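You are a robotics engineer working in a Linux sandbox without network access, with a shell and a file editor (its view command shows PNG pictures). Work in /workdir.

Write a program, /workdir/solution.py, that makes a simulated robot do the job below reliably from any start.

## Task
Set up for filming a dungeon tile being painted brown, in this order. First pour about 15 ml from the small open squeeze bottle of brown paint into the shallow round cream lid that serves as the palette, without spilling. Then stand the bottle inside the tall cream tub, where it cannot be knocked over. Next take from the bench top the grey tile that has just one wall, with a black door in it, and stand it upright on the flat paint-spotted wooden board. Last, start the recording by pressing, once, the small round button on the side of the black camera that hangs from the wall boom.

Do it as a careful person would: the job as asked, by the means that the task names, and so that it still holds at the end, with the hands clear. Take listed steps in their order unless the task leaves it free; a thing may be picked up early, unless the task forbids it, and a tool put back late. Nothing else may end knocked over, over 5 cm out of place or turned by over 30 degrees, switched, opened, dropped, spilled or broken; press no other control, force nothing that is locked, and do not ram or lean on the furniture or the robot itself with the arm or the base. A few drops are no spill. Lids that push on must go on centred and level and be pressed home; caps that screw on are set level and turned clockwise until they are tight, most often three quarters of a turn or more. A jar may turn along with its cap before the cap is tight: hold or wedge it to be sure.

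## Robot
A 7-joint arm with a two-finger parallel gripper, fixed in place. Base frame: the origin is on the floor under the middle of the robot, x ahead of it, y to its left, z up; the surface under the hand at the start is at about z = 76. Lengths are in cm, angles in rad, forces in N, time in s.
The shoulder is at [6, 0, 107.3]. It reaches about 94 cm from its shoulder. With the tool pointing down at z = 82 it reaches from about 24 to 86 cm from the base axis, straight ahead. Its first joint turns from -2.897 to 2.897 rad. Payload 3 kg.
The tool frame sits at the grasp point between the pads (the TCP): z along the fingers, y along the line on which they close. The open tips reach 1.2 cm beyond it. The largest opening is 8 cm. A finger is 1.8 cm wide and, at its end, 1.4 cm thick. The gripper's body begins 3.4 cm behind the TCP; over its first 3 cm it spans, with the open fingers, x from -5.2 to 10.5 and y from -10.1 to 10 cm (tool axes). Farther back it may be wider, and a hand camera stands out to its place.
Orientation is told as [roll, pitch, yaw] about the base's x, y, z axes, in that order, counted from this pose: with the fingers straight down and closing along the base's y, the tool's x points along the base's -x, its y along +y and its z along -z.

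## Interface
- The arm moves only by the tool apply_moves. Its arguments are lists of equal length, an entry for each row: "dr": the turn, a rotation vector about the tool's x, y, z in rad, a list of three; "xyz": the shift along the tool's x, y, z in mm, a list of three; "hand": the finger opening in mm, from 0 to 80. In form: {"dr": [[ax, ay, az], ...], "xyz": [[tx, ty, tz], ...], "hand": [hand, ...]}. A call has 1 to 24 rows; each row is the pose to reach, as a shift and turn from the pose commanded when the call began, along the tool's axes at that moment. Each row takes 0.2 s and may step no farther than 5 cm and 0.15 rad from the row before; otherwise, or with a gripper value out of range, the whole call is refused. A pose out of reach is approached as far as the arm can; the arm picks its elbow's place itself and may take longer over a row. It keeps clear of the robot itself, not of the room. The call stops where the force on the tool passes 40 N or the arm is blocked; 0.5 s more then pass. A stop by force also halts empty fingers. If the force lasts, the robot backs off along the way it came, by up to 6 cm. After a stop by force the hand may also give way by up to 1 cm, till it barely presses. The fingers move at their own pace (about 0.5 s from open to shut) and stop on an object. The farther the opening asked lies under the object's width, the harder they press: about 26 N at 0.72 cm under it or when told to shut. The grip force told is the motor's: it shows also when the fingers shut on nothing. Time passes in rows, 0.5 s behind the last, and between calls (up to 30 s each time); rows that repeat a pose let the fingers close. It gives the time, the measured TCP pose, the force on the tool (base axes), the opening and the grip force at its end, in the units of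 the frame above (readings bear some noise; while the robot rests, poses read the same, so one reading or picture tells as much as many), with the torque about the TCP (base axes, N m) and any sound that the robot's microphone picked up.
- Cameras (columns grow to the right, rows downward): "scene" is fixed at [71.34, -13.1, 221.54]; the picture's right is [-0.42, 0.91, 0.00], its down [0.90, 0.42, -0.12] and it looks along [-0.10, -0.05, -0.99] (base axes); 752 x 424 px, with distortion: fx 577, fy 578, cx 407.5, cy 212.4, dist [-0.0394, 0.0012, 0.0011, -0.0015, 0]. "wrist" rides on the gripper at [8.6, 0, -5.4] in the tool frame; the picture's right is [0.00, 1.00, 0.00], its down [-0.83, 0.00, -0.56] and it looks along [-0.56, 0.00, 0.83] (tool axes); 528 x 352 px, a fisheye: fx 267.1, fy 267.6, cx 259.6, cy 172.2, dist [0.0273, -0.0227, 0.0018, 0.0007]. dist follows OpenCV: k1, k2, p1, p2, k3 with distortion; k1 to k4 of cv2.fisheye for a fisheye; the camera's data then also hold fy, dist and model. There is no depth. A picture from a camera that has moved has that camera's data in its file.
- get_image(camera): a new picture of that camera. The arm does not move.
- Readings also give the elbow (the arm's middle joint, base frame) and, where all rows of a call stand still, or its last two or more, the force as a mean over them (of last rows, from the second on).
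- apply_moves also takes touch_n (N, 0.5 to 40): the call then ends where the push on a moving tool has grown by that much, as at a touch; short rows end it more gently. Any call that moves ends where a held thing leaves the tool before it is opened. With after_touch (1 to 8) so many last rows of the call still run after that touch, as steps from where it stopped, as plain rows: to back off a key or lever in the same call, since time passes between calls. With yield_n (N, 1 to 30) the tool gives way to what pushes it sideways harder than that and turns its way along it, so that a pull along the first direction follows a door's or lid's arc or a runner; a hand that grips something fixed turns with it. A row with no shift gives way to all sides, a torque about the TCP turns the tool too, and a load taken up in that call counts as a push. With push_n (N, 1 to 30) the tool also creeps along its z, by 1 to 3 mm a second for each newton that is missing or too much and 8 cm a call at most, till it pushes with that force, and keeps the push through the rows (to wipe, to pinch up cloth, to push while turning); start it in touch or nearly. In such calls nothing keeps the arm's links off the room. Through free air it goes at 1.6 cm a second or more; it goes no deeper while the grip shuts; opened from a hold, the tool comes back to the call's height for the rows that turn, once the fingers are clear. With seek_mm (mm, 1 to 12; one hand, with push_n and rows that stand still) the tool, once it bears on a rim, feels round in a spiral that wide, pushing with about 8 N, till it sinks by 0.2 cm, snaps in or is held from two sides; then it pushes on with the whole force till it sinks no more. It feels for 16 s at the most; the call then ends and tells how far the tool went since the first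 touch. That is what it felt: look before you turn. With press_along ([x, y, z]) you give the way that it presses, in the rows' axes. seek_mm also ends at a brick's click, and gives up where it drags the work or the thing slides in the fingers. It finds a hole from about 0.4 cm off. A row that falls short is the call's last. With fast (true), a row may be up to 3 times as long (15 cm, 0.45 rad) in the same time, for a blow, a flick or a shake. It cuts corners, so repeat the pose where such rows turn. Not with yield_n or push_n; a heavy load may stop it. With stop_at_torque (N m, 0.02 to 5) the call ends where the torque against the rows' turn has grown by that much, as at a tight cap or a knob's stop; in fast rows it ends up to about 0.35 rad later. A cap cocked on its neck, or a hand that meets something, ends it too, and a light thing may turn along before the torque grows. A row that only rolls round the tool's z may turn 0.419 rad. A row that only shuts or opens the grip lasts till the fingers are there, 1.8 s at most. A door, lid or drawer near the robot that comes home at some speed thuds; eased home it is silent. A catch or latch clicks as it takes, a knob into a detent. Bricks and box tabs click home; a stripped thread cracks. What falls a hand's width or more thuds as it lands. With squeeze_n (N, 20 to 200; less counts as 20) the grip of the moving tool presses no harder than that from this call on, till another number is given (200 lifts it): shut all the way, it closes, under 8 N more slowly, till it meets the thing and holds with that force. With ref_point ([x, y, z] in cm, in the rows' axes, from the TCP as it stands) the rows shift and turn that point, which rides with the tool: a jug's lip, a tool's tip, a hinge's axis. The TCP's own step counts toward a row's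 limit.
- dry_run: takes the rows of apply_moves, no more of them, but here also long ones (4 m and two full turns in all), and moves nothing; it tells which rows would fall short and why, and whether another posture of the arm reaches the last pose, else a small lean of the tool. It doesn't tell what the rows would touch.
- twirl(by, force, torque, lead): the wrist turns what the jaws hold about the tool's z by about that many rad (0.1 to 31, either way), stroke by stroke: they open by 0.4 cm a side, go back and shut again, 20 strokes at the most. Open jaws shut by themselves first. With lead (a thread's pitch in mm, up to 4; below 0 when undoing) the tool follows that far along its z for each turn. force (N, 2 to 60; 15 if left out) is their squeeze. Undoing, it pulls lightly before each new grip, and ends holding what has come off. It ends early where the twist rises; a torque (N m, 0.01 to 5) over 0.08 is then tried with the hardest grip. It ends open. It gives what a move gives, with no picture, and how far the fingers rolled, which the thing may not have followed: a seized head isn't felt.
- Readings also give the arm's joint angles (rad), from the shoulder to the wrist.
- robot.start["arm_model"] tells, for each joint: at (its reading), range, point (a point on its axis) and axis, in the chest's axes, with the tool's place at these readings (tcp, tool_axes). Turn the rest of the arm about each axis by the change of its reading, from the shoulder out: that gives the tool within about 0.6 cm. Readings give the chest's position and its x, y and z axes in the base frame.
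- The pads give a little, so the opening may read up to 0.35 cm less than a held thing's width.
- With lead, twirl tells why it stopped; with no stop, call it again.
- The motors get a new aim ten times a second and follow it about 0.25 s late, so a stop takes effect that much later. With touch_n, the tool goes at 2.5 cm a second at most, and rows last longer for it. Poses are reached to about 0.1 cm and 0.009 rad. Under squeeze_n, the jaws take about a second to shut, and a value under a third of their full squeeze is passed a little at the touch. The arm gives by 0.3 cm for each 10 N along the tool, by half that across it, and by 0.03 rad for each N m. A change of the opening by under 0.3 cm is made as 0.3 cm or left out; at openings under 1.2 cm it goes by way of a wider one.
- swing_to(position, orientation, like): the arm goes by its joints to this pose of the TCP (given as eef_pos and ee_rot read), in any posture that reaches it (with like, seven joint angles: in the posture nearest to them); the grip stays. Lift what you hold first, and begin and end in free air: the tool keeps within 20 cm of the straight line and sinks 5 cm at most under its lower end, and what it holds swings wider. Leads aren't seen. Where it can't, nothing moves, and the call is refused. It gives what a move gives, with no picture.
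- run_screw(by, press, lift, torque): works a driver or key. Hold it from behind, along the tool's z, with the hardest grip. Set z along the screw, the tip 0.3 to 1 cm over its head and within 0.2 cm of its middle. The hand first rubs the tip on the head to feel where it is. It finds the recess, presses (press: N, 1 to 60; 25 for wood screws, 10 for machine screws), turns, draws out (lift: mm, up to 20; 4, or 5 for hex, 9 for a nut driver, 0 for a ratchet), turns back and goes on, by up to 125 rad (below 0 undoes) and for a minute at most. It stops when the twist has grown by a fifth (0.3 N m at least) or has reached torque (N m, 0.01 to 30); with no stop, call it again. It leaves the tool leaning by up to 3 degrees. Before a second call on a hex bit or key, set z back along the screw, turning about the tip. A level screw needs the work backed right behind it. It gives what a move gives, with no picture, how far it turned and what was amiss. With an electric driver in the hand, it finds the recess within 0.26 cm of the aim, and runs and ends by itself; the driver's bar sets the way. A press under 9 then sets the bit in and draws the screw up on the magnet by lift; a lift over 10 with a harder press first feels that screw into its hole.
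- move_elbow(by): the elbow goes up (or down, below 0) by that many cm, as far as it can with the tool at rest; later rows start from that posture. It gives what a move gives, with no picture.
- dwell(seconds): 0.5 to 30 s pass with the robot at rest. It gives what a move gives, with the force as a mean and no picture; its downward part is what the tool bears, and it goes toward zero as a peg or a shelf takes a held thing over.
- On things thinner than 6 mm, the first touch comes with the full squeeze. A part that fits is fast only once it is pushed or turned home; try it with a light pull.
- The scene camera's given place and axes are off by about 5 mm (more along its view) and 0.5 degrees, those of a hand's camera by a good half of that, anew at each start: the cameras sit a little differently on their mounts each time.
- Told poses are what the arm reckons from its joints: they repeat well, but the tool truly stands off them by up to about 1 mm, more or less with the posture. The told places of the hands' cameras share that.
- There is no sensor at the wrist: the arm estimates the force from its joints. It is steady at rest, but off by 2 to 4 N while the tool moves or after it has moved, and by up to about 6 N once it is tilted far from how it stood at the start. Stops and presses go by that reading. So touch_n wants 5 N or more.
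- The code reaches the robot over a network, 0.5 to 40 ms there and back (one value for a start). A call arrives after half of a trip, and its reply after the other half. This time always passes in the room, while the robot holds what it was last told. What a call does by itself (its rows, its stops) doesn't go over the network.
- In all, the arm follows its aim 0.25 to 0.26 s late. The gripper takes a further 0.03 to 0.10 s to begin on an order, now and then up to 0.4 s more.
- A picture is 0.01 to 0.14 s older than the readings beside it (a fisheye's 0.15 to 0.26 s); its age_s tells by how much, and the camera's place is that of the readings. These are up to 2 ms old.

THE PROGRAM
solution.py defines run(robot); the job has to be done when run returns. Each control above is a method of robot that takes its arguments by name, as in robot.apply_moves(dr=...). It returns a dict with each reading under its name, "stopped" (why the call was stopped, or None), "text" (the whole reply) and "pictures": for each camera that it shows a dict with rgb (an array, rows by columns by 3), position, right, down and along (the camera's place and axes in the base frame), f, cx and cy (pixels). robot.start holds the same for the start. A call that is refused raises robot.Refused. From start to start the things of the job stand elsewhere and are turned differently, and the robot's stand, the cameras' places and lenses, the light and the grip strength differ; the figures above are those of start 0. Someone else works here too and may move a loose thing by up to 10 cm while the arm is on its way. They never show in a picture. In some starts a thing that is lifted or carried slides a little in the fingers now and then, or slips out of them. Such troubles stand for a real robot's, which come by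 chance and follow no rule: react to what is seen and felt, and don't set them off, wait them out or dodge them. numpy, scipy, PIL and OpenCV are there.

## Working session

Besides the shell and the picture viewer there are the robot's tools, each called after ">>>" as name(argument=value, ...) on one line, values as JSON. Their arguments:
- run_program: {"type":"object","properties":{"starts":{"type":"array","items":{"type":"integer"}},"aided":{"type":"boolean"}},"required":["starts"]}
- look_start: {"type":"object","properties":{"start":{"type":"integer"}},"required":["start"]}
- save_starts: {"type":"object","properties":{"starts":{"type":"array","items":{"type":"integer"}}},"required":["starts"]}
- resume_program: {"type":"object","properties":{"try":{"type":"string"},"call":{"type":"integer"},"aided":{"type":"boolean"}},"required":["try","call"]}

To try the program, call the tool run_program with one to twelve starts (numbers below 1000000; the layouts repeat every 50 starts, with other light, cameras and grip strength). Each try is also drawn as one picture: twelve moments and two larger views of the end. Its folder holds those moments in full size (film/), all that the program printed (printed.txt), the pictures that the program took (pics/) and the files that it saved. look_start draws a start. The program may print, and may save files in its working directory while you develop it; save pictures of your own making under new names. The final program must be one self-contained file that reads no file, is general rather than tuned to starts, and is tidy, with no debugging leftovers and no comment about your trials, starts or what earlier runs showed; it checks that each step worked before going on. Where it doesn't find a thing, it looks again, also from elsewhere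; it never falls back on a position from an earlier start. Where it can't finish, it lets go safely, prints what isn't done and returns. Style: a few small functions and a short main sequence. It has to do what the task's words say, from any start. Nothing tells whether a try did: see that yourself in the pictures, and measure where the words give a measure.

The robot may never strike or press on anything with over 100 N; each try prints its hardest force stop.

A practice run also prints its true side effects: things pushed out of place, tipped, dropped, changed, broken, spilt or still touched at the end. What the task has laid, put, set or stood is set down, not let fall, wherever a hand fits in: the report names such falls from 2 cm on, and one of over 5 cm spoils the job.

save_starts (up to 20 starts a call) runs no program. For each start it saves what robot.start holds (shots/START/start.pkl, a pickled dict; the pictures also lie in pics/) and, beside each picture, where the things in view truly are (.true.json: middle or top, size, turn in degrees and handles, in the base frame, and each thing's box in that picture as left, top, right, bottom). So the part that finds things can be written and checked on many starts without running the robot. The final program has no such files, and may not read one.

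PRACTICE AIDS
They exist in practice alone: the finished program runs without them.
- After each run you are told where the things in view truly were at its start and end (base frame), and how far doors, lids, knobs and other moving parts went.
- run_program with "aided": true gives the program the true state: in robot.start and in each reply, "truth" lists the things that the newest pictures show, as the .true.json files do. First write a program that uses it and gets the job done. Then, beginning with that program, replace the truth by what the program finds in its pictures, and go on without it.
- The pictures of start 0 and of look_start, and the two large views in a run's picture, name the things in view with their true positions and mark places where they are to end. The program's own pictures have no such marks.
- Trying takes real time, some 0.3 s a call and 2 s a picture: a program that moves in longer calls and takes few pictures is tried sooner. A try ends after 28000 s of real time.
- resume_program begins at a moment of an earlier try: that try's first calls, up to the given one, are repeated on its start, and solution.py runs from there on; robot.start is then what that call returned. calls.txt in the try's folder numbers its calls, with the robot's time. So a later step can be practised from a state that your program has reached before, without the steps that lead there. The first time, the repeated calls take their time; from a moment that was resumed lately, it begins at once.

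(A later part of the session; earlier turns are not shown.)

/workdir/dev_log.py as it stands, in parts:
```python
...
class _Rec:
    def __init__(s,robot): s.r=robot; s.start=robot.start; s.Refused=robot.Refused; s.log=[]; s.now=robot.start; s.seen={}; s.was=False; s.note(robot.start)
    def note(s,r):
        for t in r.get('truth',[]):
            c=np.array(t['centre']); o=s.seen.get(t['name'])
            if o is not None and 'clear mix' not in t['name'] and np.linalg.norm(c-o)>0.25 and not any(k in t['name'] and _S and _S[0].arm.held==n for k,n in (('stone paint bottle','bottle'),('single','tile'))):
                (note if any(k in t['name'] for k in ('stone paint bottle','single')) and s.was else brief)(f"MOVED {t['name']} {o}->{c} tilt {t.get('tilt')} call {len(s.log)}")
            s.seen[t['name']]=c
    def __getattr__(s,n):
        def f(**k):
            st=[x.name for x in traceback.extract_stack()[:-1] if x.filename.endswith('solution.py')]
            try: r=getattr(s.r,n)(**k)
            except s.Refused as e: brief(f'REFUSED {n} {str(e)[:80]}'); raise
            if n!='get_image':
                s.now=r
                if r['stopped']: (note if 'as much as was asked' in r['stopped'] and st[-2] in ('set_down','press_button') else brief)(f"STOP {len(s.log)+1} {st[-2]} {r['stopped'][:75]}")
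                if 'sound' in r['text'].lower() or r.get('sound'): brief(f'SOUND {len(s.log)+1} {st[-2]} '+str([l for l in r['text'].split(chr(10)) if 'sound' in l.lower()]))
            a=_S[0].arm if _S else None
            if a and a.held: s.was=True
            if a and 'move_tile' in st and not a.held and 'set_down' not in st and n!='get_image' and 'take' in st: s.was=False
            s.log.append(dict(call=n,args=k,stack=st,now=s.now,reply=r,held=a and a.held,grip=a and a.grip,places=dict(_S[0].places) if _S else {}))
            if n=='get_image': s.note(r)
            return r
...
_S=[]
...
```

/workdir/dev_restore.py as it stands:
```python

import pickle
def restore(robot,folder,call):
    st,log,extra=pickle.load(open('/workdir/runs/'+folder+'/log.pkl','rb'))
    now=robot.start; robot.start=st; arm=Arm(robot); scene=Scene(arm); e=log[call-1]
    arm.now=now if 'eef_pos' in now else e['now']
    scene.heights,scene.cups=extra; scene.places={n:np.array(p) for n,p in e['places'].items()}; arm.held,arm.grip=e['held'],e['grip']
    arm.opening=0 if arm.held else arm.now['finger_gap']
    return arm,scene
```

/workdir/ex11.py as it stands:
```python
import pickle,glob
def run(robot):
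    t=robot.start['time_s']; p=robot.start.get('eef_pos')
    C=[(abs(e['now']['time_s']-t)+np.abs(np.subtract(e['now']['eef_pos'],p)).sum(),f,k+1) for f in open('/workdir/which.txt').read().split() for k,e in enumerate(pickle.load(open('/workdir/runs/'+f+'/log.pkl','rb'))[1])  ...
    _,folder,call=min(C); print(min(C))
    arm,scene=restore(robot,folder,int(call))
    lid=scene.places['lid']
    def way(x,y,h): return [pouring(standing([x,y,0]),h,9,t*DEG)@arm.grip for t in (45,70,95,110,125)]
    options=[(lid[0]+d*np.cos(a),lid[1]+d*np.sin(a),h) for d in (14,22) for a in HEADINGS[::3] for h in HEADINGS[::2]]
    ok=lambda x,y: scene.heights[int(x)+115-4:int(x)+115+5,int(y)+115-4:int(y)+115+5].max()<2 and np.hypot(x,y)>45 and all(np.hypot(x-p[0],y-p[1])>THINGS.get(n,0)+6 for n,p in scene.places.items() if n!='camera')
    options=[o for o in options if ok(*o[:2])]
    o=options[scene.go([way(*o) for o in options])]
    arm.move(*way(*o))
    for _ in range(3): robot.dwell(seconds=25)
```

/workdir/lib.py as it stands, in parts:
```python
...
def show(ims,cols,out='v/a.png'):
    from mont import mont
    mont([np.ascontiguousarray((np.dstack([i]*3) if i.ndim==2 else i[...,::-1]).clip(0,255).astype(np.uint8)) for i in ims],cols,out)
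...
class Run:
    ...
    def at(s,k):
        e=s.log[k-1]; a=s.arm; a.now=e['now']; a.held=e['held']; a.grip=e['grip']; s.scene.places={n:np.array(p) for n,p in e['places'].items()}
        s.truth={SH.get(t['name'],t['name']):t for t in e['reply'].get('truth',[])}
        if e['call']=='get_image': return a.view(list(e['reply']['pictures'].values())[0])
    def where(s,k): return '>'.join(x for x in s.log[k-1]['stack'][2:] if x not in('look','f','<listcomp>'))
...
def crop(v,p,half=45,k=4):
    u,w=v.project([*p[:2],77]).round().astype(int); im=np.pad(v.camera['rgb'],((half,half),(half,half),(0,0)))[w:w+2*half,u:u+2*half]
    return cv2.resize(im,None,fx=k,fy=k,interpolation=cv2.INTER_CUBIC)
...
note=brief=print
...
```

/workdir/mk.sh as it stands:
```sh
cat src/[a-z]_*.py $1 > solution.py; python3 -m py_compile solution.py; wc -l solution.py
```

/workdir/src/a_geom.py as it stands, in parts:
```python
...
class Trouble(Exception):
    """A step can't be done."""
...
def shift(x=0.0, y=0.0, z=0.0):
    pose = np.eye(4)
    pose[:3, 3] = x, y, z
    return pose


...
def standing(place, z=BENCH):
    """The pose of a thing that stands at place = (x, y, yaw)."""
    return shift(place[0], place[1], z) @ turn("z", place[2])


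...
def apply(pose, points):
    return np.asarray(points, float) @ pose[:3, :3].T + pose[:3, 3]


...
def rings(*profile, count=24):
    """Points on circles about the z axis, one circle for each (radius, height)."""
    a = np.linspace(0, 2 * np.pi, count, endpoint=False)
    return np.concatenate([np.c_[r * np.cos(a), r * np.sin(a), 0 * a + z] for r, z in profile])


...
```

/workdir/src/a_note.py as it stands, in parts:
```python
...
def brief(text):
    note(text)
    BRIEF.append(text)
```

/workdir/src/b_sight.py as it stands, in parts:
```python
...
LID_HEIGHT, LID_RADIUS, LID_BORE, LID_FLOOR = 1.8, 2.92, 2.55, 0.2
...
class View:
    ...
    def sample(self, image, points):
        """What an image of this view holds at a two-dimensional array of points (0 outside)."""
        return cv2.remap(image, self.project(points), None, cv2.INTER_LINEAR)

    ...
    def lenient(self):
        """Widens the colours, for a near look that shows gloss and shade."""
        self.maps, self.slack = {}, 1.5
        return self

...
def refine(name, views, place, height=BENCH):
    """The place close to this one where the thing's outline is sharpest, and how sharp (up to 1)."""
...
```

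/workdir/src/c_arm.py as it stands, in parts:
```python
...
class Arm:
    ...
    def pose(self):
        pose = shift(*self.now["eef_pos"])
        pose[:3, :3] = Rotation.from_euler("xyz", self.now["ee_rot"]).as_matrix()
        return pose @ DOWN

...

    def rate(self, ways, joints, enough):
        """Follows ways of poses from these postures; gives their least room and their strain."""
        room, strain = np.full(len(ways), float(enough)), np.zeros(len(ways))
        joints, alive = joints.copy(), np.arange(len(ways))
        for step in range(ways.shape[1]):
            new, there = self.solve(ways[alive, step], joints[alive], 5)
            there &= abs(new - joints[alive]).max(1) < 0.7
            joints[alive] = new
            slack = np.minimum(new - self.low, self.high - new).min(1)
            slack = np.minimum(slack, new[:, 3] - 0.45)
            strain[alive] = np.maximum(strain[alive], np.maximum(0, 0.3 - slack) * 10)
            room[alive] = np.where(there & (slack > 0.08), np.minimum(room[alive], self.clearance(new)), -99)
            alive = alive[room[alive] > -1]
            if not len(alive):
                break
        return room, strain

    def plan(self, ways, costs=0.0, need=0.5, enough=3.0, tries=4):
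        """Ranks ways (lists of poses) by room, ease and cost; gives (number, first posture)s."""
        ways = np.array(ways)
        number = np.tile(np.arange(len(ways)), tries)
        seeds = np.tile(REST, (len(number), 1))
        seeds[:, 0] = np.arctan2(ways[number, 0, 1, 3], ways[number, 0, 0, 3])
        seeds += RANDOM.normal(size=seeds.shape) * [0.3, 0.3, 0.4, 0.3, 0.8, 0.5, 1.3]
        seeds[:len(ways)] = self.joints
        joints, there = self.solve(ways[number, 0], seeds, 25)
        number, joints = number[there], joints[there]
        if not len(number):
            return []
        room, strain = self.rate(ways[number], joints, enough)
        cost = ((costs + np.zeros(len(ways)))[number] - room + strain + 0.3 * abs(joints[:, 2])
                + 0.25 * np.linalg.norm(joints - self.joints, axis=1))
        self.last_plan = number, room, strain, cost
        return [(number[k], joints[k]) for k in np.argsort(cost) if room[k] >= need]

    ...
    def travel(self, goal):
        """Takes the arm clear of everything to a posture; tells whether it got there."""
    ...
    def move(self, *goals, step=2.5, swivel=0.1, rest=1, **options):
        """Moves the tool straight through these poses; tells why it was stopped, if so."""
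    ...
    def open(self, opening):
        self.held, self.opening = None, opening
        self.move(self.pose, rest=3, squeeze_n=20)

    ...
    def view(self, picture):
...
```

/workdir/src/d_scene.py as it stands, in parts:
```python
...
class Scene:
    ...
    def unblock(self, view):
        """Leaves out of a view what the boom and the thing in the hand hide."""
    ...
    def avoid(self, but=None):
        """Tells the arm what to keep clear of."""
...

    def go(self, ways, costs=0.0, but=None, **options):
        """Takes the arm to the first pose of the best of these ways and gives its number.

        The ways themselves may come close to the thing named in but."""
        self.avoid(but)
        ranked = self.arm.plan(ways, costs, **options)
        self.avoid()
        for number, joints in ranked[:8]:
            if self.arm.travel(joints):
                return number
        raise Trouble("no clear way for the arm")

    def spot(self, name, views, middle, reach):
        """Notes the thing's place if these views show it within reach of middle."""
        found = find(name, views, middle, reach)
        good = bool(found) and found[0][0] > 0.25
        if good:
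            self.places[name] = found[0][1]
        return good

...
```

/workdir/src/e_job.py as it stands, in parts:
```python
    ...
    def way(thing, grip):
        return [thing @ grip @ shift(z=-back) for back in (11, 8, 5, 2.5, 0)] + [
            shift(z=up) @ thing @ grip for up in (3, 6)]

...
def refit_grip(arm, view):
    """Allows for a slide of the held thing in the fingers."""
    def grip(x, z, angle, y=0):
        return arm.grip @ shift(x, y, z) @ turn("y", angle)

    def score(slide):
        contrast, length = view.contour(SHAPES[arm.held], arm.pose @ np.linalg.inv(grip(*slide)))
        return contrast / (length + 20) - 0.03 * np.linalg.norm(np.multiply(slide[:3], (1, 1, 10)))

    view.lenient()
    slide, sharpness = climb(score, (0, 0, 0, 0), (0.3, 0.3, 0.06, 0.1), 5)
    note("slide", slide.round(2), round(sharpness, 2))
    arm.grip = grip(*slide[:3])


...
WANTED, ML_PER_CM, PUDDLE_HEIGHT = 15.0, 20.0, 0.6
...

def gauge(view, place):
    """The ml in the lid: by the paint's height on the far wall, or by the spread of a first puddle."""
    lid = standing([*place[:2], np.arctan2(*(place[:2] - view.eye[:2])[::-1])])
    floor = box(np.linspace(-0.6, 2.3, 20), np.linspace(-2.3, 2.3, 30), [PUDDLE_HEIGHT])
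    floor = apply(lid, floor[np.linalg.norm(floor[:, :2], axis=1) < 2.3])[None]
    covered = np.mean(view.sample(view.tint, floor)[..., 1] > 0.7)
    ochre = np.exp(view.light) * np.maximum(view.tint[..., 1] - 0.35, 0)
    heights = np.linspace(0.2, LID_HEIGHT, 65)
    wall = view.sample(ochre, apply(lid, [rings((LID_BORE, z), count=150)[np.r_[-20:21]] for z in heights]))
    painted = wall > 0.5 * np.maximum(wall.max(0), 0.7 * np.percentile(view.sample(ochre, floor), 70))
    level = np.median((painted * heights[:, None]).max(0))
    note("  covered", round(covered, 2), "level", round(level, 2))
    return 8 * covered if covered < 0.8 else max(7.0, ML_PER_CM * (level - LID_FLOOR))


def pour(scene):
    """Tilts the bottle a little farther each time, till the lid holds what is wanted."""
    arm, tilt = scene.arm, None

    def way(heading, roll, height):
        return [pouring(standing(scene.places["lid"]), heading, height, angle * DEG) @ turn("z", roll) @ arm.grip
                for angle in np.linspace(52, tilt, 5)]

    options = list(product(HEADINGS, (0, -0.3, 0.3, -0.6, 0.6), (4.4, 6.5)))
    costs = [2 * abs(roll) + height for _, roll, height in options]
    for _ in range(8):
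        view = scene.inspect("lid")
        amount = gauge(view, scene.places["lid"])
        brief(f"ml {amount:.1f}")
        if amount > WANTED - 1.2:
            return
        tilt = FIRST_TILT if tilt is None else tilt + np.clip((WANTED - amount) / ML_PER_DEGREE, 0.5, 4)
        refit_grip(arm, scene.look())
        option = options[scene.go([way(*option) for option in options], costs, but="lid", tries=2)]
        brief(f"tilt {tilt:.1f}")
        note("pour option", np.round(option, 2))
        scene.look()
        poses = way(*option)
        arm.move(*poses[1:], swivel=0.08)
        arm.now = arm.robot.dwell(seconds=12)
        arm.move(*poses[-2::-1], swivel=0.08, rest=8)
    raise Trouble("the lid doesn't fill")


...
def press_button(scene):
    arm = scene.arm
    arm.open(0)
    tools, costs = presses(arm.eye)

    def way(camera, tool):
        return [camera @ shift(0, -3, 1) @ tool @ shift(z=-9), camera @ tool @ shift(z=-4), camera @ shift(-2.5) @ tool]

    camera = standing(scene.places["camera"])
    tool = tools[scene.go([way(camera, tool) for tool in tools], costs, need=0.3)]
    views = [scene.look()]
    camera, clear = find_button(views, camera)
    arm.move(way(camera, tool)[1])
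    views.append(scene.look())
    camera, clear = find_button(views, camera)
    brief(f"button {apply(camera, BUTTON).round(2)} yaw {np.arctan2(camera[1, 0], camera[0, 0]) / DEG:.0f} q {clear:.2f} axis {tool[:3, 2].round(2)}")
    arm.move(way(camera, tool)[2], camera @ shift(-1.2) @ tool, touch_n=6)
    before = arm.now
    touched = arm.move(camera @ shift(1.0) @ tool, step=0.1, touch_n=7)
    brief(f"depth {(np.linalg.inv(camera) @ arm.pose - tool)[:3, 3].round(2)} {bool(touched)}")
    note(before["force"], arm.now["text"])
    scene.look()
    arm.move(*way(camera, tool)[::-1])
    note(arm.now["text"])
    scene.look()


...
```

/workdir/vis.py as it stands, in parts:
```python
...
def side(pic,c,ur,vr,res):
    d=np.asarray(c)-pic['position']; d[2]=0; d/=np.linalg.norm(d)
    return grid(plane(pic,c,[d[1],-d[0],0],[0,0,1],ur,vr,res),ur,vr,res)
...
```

```bash
cd /workdir && export OMP_NUM_THREADS=1 OPENBLAS_NUM_THREADS=1 && cat > t19.py <<'E'
from lib import *
for f in sys.argv[1:]:
    r=Run(f)
    for k,e in enumerate(r.log):
        if 'heard' in e['reply'].get('text',''): print(f,k+1,r.where(k+1),[l for l in e['reply']['text'].split('\n') if 'heard' in l], e['reply'].get('heard'))
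    print(list(r.log[-2]['reply'].keys()))
E
python t19.py 028_start0 028_start3 028_start24 027_start0 027_start3; cat runs/028_start0/printed.txt runs/028_start3/printed.txt; grep -A14 "^depth" runs/028_start3/notes.txt runs/028_start0/notes.txt | grep -E "depth|force|heard"
```

```text
028_start0 106 press_button>move ['heard: click'] click
['stopped', 'text', 'time_s', 'eef_pos', 'ee_rot', 'force', 'moment', 'finger_gap', 'gripper_force', 'joint angles', 'elbow', "joints allow a turn about the tool's z of", 'chest position', 'chest axes', 'truth', 'pictures']
028_start3 99 press_button>move ['heard: click'] click
['stopped', 'text', 'time_s', 'eef_pos', 'ee_rot', 'force', 'moment', 'finger_gap', 'gripper_force', 'joint angles', 'elbow', "joints allow a turn about the tool's z of", 'chest position', 'chest axes', 'truth', 'pictures']
028_start24 99 press_button>move ['heard: click'] click
['stopped', 'text', 'time_s', 'eef_pos', 'ee_rot', 'force', 'moment', 'finger_gap', 'gripper_force', 'joint angles', 'elbow', "joints allow a turn about the tool's z of", 'chest position', 'chest axes', 'truth', 'pictures']
['stopped', 'text', 'time_s', 'eef_pos', 'ee_rot', 'force', 'moment', 'finger_gap', 'gripper_force', 'joint angles', 'elbow', "joints allow a turn about the tool's z of", 'chest position', 'chest axes', 'truth', 'pictures']
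['stopped', 'text', 'time_s', 'eef_pos', 'ee_rot', 'force', 'moment', 'finger_gap', 'gripper_force', 'joint angles', 'elbow', "joints allow a turn about the tool's z of", 'chest position', 'chest axes', 'stops so far', 'stopped in row 2', 'truth', 'pictures']
ml 0.8 | tilt 86.0 | ml 10.5 | tilt 87.8 | ml 10.0 | tilt 89.8 | ml 15.5 | button [ 61.33 -45.89 103.34] yaw -73 q 0.90 axis [ 0.61  0.35 -0.71] | depth [ 0.06 -0.04 -0.01] True | cpu 95
ml 0.1 | tilt 86.0 | ml 8.0 | tilt 88.8 | ml 9.0 | tilt 91.2 | ml 23.5 | button [ 73.44  14.4  103.5 ] yaw -30 q 0.87 axis [ 0.96 -0.13 -0.26] | depth [-1.04  0.03  0.03] True | cpu 36
runs/028_start3/notes.txt:depth [-1.04  0.03  0.03] True
runs/028_start3/notes.txt-force: [-0.6, 2.1, -0.3]
runs/028_start3/notes.txt-gripper_force: 29.0
runs/028_start3/notes.txt-heard: click
runs/028_start3/notes.txt-stopped in row 7: the force on the tool changed by as much as was asked; the commanded pose now lies on the row's line, as far along as the tool got
runs/028_start0/notes.txt:depth [ 0.06 -0.04 -0.01] True
runs/028_start0/notes.txt-force: [0.2, 4.8, -2.6]
runs/028_start0/notes.txt-gripper_force: 9.5
runs/028_start0/notes.txt-heard: click
runs/028_start0/notes.txt-stopped in row 17: the force on the tool changed by as much as was asked; the commanded pose now lies on the row's line, as far along as the tool got
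```

```bash
cd /workdir && export OMP_NUM_THREADS=1 OPENBLAS_NUM_THREADS=1 && python - <<'E'
from lib import *
r=Run('028_start24'); I=[]
for k in (19,25,35,45,57,61):
    v=r.at(k); im=(v.rgb*1.5).clip(0,255)
    up=(r.arm.pose@np.linalg.inv(r.arm.grip))[2,2] if r.arm.held else 1
    im=np.ascontiguousarray(im); cv2.putText(im,f'{k} tilt {np.degrees(np.arccos(up)):.0f}',(5,20),0,.6,(255,255,0)); I.append(im)
show(I,3)
E
```

```text
(no output)
```

View /workdir/v/a.png

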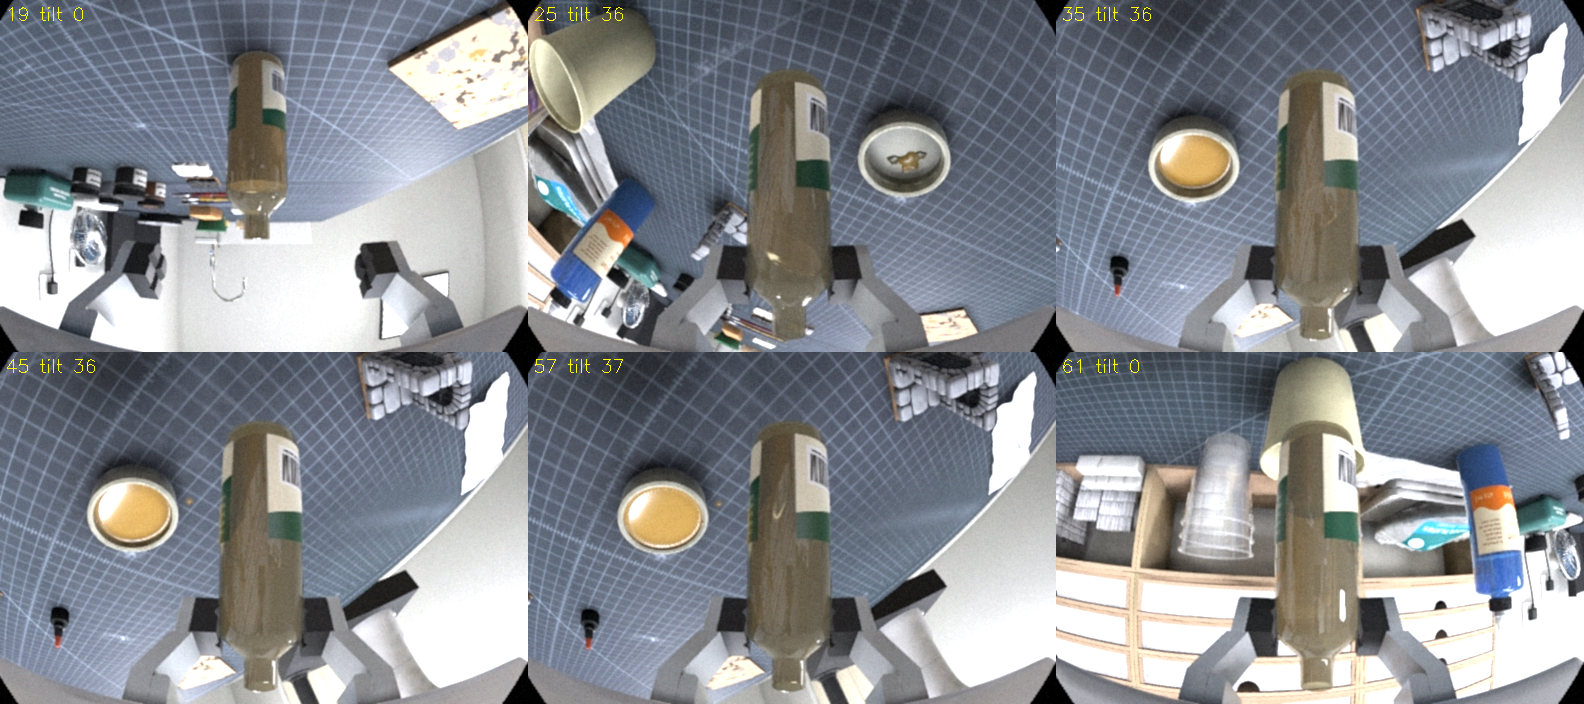

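```bash
cd /workdir && export OMP_NUM_THREADS=1 OPENBLAS_NUM_THREADS=1 && python - <<'E'
from lib import *
I=[]
for f,k,t in (('019_start0',32,'5'),('019_start0',37,'20'),('019_start24',31,'15'),('028_start24',35,'?'),('028_start24',57,'?'),('028_start3',36,'?'),('028_start3',45,'?'),('028_start3',54,'?')):
    r=Run(f); v=r.scene.unblock(r.at(k)).lenient(); p,q=refine('lid',[v],r.scene.places['lid'])
    im=crop(v,p,50,4); cv2.putText(im,f'{f[4:]} {k} {t}',(5,20),0,.6,(255,255,0)); I.append(im)
show(I,4)
E
```

```text
(no output)
```

View /workdir/v/a.png

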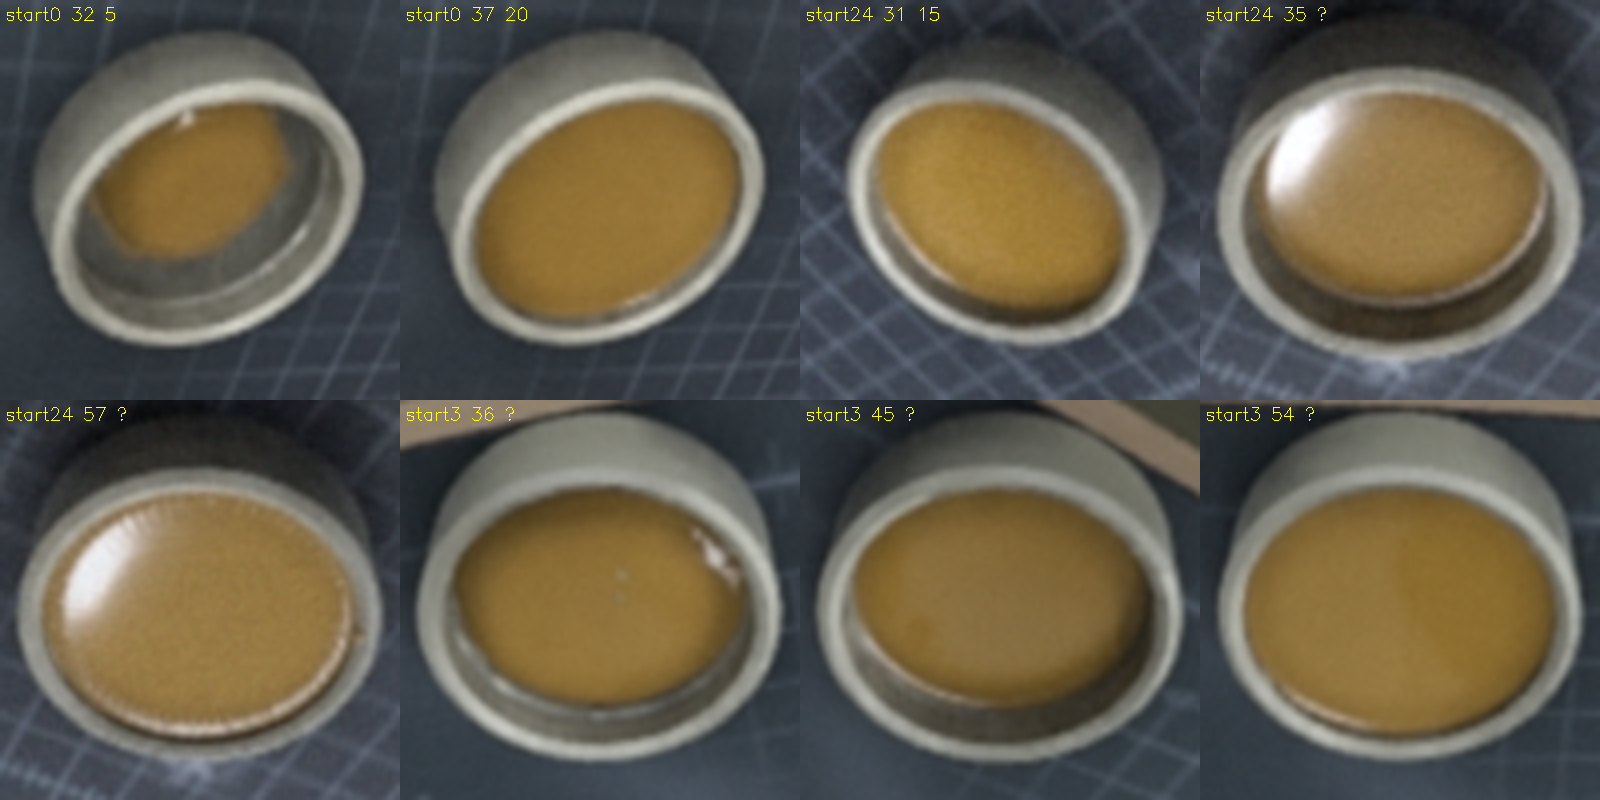

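```bash
cd /workdir && export OMP_NUM_THREADS=1 OPENBLAS_NUM_THREADS=1 && python - <<'E'
import re
s=open('src/e_job.py').read()
a=s.index('def gauge'); b=s.index('def pour(')
s=s[:a]+'''def steepest_fall(view, image, lid, radii, heights):
    """The (radius, height) along this line at which the image falls most, on the lid's far side."""
    arcs = [rings(circle, count=150)[np.r_[-20:21]] for circle in np.broadcast(radii, heights)]
    fall = -np.gradient(view.sample(image, apply(lid, arcs)).mean(1))
    weights = np.maximum(fall - 0.7 * fall.max(), 1e-9) * (abs(np.arange(len(fall)) - fall.argmax()) < 10)
    return weights @ np.transpose(np.broadcast_arrays(radii, heights)) / weights.sum()


def gauge(view, place):
    """The ml in the lid: by the paint's height on the far wall, or by the spread of a first puddle."""
    lid = standing([*place[:2], np.arctan2(*(place[:2] - view.eye[:2])[::-1])])
    floor = apply(lid, rings((0.5, PUDDLE_HEIGHT), (1.3, PUDDLE_HEIGHT), (1.7, PUDDLE_HEIGHT)) + (0.7, 0, 0))
    covered = np.mean(view.sample(view.tint, floor[None])[..., 1] > 0.7)
    red, _, blue = cv2.split(view.rgb)
    rim = steepest_fall(view, red, lid, LID_RADIUS + np.linspace(-0.3, 0.5, 33), LID_HEIGHT)[0]
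    lid = lid @ shift(rim - LID_RADIUS)
    level = steepest_fall(view, red - 0.6 * blue, lid, LID_BORE, np.linspace(0, LID_HEIGHT, 73))[1]
    note("  covered", round(covered, 2), "rim", round(rim, 2), "level", round(level, 2))
    return max(7 * covered, ML_PER_CM * (level - LID_FLOOR) * (covered > 0.5))


'''+s[b:]
open('src/e_job.py','w').write(s)
E
cat > t20.py <<'E'
from lib import *
for f,k,t in (('019_start0',27,'0'),('019_start0',32,'5'),('019_start0',37,'20'),('019_start24',26,'0'),('019_start24',31,'15'),('028_start24',25,'0'),('028_start24',35,'?'),('028_start24',45,'?'),('028_start24',57,'?'),('028_start3',36,'?'),('028_start3',45,'?'),('028_start3',54,'?')):
    r=Run(f); v=r.scene.unblock(r.at(k)).lenient(); p,q=refine('lid',[v],r.scene.places['lid'])
    print(f,k,t,end=' '); print('   ->',round(gauge(v,p),1))
r=Run('028_start0')
for k in [k for k in r.pics if r.where(k)=='pour>inspect']:
    v=r.scene.unblock(r.at(k)).lenient(); p,q=refine('lid',[v],r.scene.places['lid']); print(k,end=' '); print('   ->',round(gauge(v,p),1))
E
python t20.py | paste - -
```

```text
019_start0 27 0   covered 0.17 rim 2.77 level 1.17	   -> 1.2
019_start0 32 5   covered 0.69 rim 2.76 level 0.02	   -> 4.9
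019_start0 37 20   covered 1.0 rim 2.77 level 1.42	   -> 24.5
019_start24 26 0   covered 0.07 rim 2.78 level 0.35	   -> 0.5
019_start24 31 15   covered 1.0 rim 2.79 level 1.18	   -> 19.6
028_start24 25 0   covered 0.01 rim 2.82 level 0.26	   -> 0.1
028_start24 35 ?   covered 0.94 rim 2.81 level 0.79	   -> 11.8
028_start24 45 ?   covered 0.83 rim 2.82 level 1.15	   -> 19.1
028_start24 57 ?   covered 0.89 rim 2.82 level 1.51	   -> 26.2
028_start3 36 ?   covered 1.0 rim 2.8 level 0.71	   -> 10.3
028_start3 45 ?   covered 1.0 rim 2.81 level 0.86	   -> 13.1
028_start3 54 ?   covered 1.0 rim 2.81 level 1.51	   -> 26.2
25   covered 0.11 rim 2.77 level 0.34	   -> 0.8
40   covered 1.0 rim 2.77 level 0.89	   -> 13.7
55   covered 1.0 rim 2.74 level 0.87	   -> 13.4
68   covered 1.0 rim 2.74 level 1.13	   -> 18.7
```

```bash
cd /workdir && export OMP_NUM_THREADS=1 OPENBLAS_NUM_THREADS=1 && sed -i 's/LID_RADIUS + np.linspace(-0.3, 0.5, 33)/LID_RIM + np.linspace(-0.4, 0.4, 33)/; s/shift(rim - LID_RADIUS)/shift(rim - LID_RIM)/' src/e_job.py && sed -i 's/^LID_HEIGHT, LID_RADIUS, LID_BORE, LID_FLOOR = .*/LID_HEIGHT, LID_RIM, LID_BORE, LID_FLOOR = 1.8, 2.8, 2.55, 0.28/' src/b_sight.py && grep -n LID_RADIUS src/*.py; python t20.py | paste - -; echo "028_start24 028_start3 028_start0" > which.txt; sh mk.sh "dev_restore.py ex11.py"
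```

```text
019_start0 27 0   covered 0.17 rim 2.77 level 1.06	   -> 1.2
019_start0 32 5   covered 0.69 rim 2.76 level 1.06	   -> 15.7
019_start0 37 20   covered 1.0 rim 2.77 level 1.32	   -> 20.9
019_start24 26 0   covered 0.07 rim 2.78 level 0.24	   -> 0.5
019_start24 31 15   covered 1.0 rim 2.79 level 1.07	   -> 15.7
028_start24 25 0   covered 0.01 rim 2.83 level 0.13	   -> 0.1
028_start24 35 ?   covered 0.94 rim 2.81 level 0.66	   -> 7.7
028_start24 45 ?   covered 0.83 rim 2.82 level 1.03	   -> 15.0
028_start24 57 ?   covered 0.89 rim 2.82 level 1.39	   -> 22.2
028_start3 36 ?   covered 1.0 rim 2.8 level 0.59	   -> 7.0
028_start3 45 ?   covered 1.0 rim 2.81 level 0.73	   -> 9.0
028_start3 54 ?   covered 1.0 rim 2.81 level 1.39	   -> 22.2
25   covered 0.11 rim 2.77 level 0.24	   -> 0.8
40   covered 1.0 rim 2.76 level 0.8	   -> 10.3
55   covered 1.0 rim 2.74 level 0.78	   -> 10.0
68   covered 1.0 rim 2.74 level 1.05	   -> 15.3
1066 solution.py
```

>>> resume_program(try="028_start24", call=45)

```text
start 24: the program ran to its end; ended at 188 s after 6 calls; force stops 0; side effects: spilled 27 ml or g; earth stone is still touched; something was spilt; picture: runs/029_start24/film.png
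truly, at the start (base frame, cm): earth stone paint bottle middle [31.9, 56.2, 81.1], turned -120.0 degrees; palette lid middle [56.5, 41.5, 76.9], turned 133.0 degrees; cream mixing tub middle [73.0, 57.1, 80.0], turned 151.0 degrees; single doorway tile middle [51.6, 61.1, 78.9], turned -68.0 degrees; drying board middle [21.5, 42.9, 76.3], turned 13.0 degrees; overhead camera middle [55.6, 21.6, 102.7], turned to -35.0 degrees (shut -35.0, open 35.0)
truly, at the end (base frame, cm): earth stone paint bottle middle [44.8, 39.7, 88.4], turned -131.0 degrees; palette lid middle [56.5, 41.5, 76.9], turned 133.0 degrees; cream mixing tub middle [73.0, 57.1, 80.0], turned 151.0 degrees; single doorway tile middle [51.6, 61.1, 78.9], turned -68.0 degrees; drying board middle [21.5, 42.9, 76.3], turned 13.0 degrees; overhead camera record key middle [54.7, 24.9, 103.5], slid to -0.0 (shut 0.0, open 0.2); earth stone paint bottle cap middle [46.0, 53.0, 77.9], turned -45.0 degrees; overhead camera middle [55.6, 21.6, 102.7], turned to -35.0 degrees (shut -35.0, open 35.0); rinse water cup middle [71.1, 37.8, 81.0], turned -45.0 degrees; corner doorway tile middle [64.1, 22.8, 78.9], turned -155.0 degrees; blue acrylic bottle middle [59.3, 76.8, 85.8], turned -62.0 degrees; blue acrylic bottle cap middle [59.3, 76.8, 96.5], turned -62.0 degrees; fine paint brush middle [70.6, 12.6, 76.3], turned 131.0 degrees; grey floor tile middle [17.0, 72.1, 76.4], turned -40.0 degrees; bare floor tile middle [23.0, 78.1, 76.3], turned -48.0 degrees; used paper towel middle [59.1, 1.1, 76.4], its own corners [[62.9, 10.4, 76.9], [49.3, 0.5, 76.0], [55.4, -8.3, 76.4], [68.9, 1.6, 76.3]], 100% lying open
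truly, parts that move: overhead camera turns from -35 (shut) to 35 (open) degrees: -35 at the start, -35 to -35 on the way, -35 at the end; overhead camera record key slides from 0 (shut) to 2 (open) mm: -0 at the start, -0 to -0 on the way, -0 at the end
(np.float64(0.05000000000000426), '028_start24', 45)
```

>>> resume_program(try="028_start3", call=45)

```text
start 3: the program ran to its end; ended at 185 s after 5 calls; force stops 0; side effects: spilled 34 ml or g; earth stone is still touched; something was spilt; picture: runs/030_start3/film.png
truly, at the start (base frame, cm): earth stone paint bottle middle [56.6, 36.7, 81.1], turned 134.0 degrees; palette lid middle [61.5, -4.5, 76.9], turned 160.0 degrees; cream mixing tub middle [71.2, 20.5, 80.0], turned 132.0 degrees; single doorway tile middle [61.1, 54.8, 78.9], turned 7.0 degrees; drying board middle [44.3, 31.0, 76.3], turned 171.0 degrees
truly, at the end (base frame, cm): earth stone paint bottle middle [61.3, -29.8, 88.5], turned -151.0 degrees; palette lid middle [61.5, -4.5, 76.9], turned 160.0 degrees; cream mixing tub middle [71.2, 20.5, 80.0], turned 132.0 degrees; single doorway tile middle [61.1, 54.8, 78.9], turned 7.0 degrees; drying board middle [44.3, 31.0, 76.3], turned 171.0 degrees; used paper towel middle [76.8, -9.5, 76.4], its own corners [[80.6, -0.2, 76.9], [67.0, -10.1, 76.0], [73.1, -18.9, 76.4], [86.5, -9.0, 76.3]], 100% lying open; coiled steel cable middle [97.1, -33.0, 105.7]; fine paint brush middle [88.2, 2.0, 76.3], turned 131.0 degrees; overhead camera middle [73.3, 11.1, 102.7], turned to -35.0 degrees (shut -35.0, open 35.0)
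truly, parts that move: overhead camera turns from -35 (shut) to 35 (open) degrees: -35 at the start, -35 to -35 on the way, -35 at the end
(np.float64(0.010000000000005116), '028_start3', 45)
```

>>> resume_program(try="028_start0", call=68)

```text
start 0: the program ran to its end; ended at 293 s after 6 calls; force stops 0; side effects: spilled 29 ml or g; earth stone is still touched; something was spilt; picture: runs/031_start0/film.png
truly, at the start (base frame, cm): earth stone paint bottle middle [70.2, -23.4, 81.1], turned -121.0 degrees; palette lid middle [52.2, -46.6, 76.9], turned -87.0 degrees; cream mixing tub middle [90.1, -10.1, 80.0], turned 88.0 degrees; single doorway tile middle [59.2, 9.1, 78.9], turned -145.0 degrees; drying board middle [45.8, -31.4, 76.3], turned -12.0 degrees; overhead camera record key middle [61.3, -46.1, 103.5], slid to -0.0 (shut 0.0, open 0.2)
truly, at the end (base frame, cm): earth stone paint bottle middle [30.3, -43.0, 88.1], turned -136.0 degrees; palette lid middle [52.2, -46.6, 76.9], turned -87.0 degrees; cream mixing tub middle [90.1, -10.1, 80.0], turned 88.0 degrees; single doorway tile middle [59.2, 9.1, 78.9], turned -145.0 degrees; drying board middle [45.8, -31.4, 76.3], turned -12.0 degrees; used paper towel middle [47.5, -66.0, 76.4], its own corners [[56.8, -62.1, 76.9], [40.2, -59.5, 76.0], [38.3, -70.1, 76.4], [54.8, -72.6, 76.3]], 100% lying open; overhead camera middle [59.6, -49.0, 102.7], turned to -35.0 degrees (shut -35.0, open 35.0); corner doorway tile middle [66.5, -54.2, 78.9], turned 160.0 degrees; fine paint brush middle [63.8, -66.0, 76.3], turned 86.0 degrees
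truly, parts that move: overhead camera record key slides from 0 (shut) to 2 (open) mm: -0 at the start, -0 to -0 on the way, -0 at the end; overhead camera turns from -35 (shut) to 35 (open) degrees: -35 at the start, -35 to -35 on the way, -35 at the end; tripod camera shutter key slides from 0 (shut) to 2 (open) mm: -0 at the start, -0 to -0 on the way, -0 at the end
(np.float64(0.029999999999986926), '028_start0', 68)
```

```bash
cd /workdir && export OMP_NUM_THREADS=1 OPENBLAS_NUM_THREADS=1 && python - <<'E'
s=open('src/e_job.py').read()
s=s.replace("np.linspace(0, LID_HEIGHT, 73))[1]","np.linspace(-1.5, LID_HEIGHT, 133))[1]")
s=s.replace("    arm.grip = grip(*slide[:3])\n","")
s=s.replace("(0, -0.3, 0.3, -0.6, 0.6), (4.4, 6.5)))","(0, -0.3, 0.3, -0.6, 0.6, -0.9, 0.9), (4.4, 6.5, 8.5)))")
s=s.replace("0.5, 4)","0.5, 3.5)")
s=s.replace("""[camera @ shift(0, -3, 1) @ tool @ shift(z=-9), camera @ tool @ shift(z=-4), camera @ shift(-2.5) @ tool]""",
"""[camera @ tool @ shift(0, -3, -8), camera @ tool @ shift(0, 2, -5), camera @ shift(-3) @ tool]""")
s=s.replace("arm.move(way(camera, tool)[2], camera @ shift(-1.2) @ tool, touch_n=6)","arm.move(way(camera, tool)[2])")
s=s.replace("step=0.1, touch_n=7)","step=0.2, touch_n=10)")
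s=s.replace("""{bool(touched)}")""","""{bool(touched)} {arm.now.get('heard')}")""")
open('src/e_job.py','w').write(s)
s=open('src/d_scene.py').read()
a=s.index("        self.avoid(but)\n"); b=s.index("    def spot(")
s=s[:a]+'''        for less, more in ((0, 1), (0.5, 3), (1, 3)):
            self.avoid(but)
            ranked = self.arm.plan(ways, costs, need - less, tries * more)
            self.avoid()
            for number, joints in ranked[:8]:
                if self.arm.travel(joints):
                    return number
            brief("tight")
        raise Trouble("no clear way for the arm")

'''+s[b:]
s=s.replace("def go(self, ways, costs=0.0, but=None, **options):","def go(self, ways, costs=0.0, but=None, need=0.5, tries=4):")
open('src/d_scene.py','w').write(s)
s=open('src/c_arm.py').read()
s=s.replace("def plan(self, ways, costs=0.0, need=0.5, enough=3.0, tries=4):","def plan(self, ways, costs=0.0, need=0.5, tries=4):")
s=s.replace("self.rate(ways[number], joints, enough)","self.rate(ways[number], joints)").replace("def rate(self, ways, joints, enough):","def rate(self, ways, joints):").replace("float(enough)","3.0")
open('src/c_arm.py','w').write(s)
s=open('dev_log.py').read()
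s=s.replace("""                if 'sound' in r['text'].lower() or r.get('sound'): brief(f'SOUND {len(s.log)+1} {st[-2]} '+str([l for l in r['text'].split(chr(10)) if 'sound' in l.lower()]))""",
"""                if r.get('heard') and 'press_button' not in st: brief(f'SOUND {len(s.log)+1} {st[-2]} '+str(r['heard']))""")
s=s.replace("""            s.seen[t['name']]=c
""","""            s.seen[t['name']]=c
            a=_S[0].arm if _S else None
            if a and a.held and {'bottle':'earth stone paint bottle','tile':'single doorway tile'}[a.held]==t['name']:
                P=a.pose@np.linalg.inv(a.grip); d=a.pose[:3,:3].T@(c-apply(P,(0,0,5.05 if a.held=='bottle' else 2.9)))
                d=np.r_[d,(t.get('tilt',0)-np.degrees(np.arccos(min(1,P[2,2]))))/8]
                note('inhand',len(s.log),d.round(2))
                if abs(d-s.hand.setdefault(a.held,d)).max()>0.25: brief(f"SLID {a.held} {len(s.log)} {(d*(1,1,1,8)).round(1)}"); s.hand[a.held]=d
""").replace("s.seen={};","s.seen={}; s.hand={};")
open('dev_log.py','w').write(s)
E
python t20.py | paste - - | head -3; sh mk.sh dev_log.py
```

```text
019_start0 27 0   covered 0.17 rim 2.77 level 1.06	   -> 1.2
019_start0 32 5   covered 0.69 rim 2.76 level -0.33	   -> 4.9
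019_start0 37 20   covered 1.0 rim 2.77 level 1.32	   -> 20.9
1088 solution.py
```

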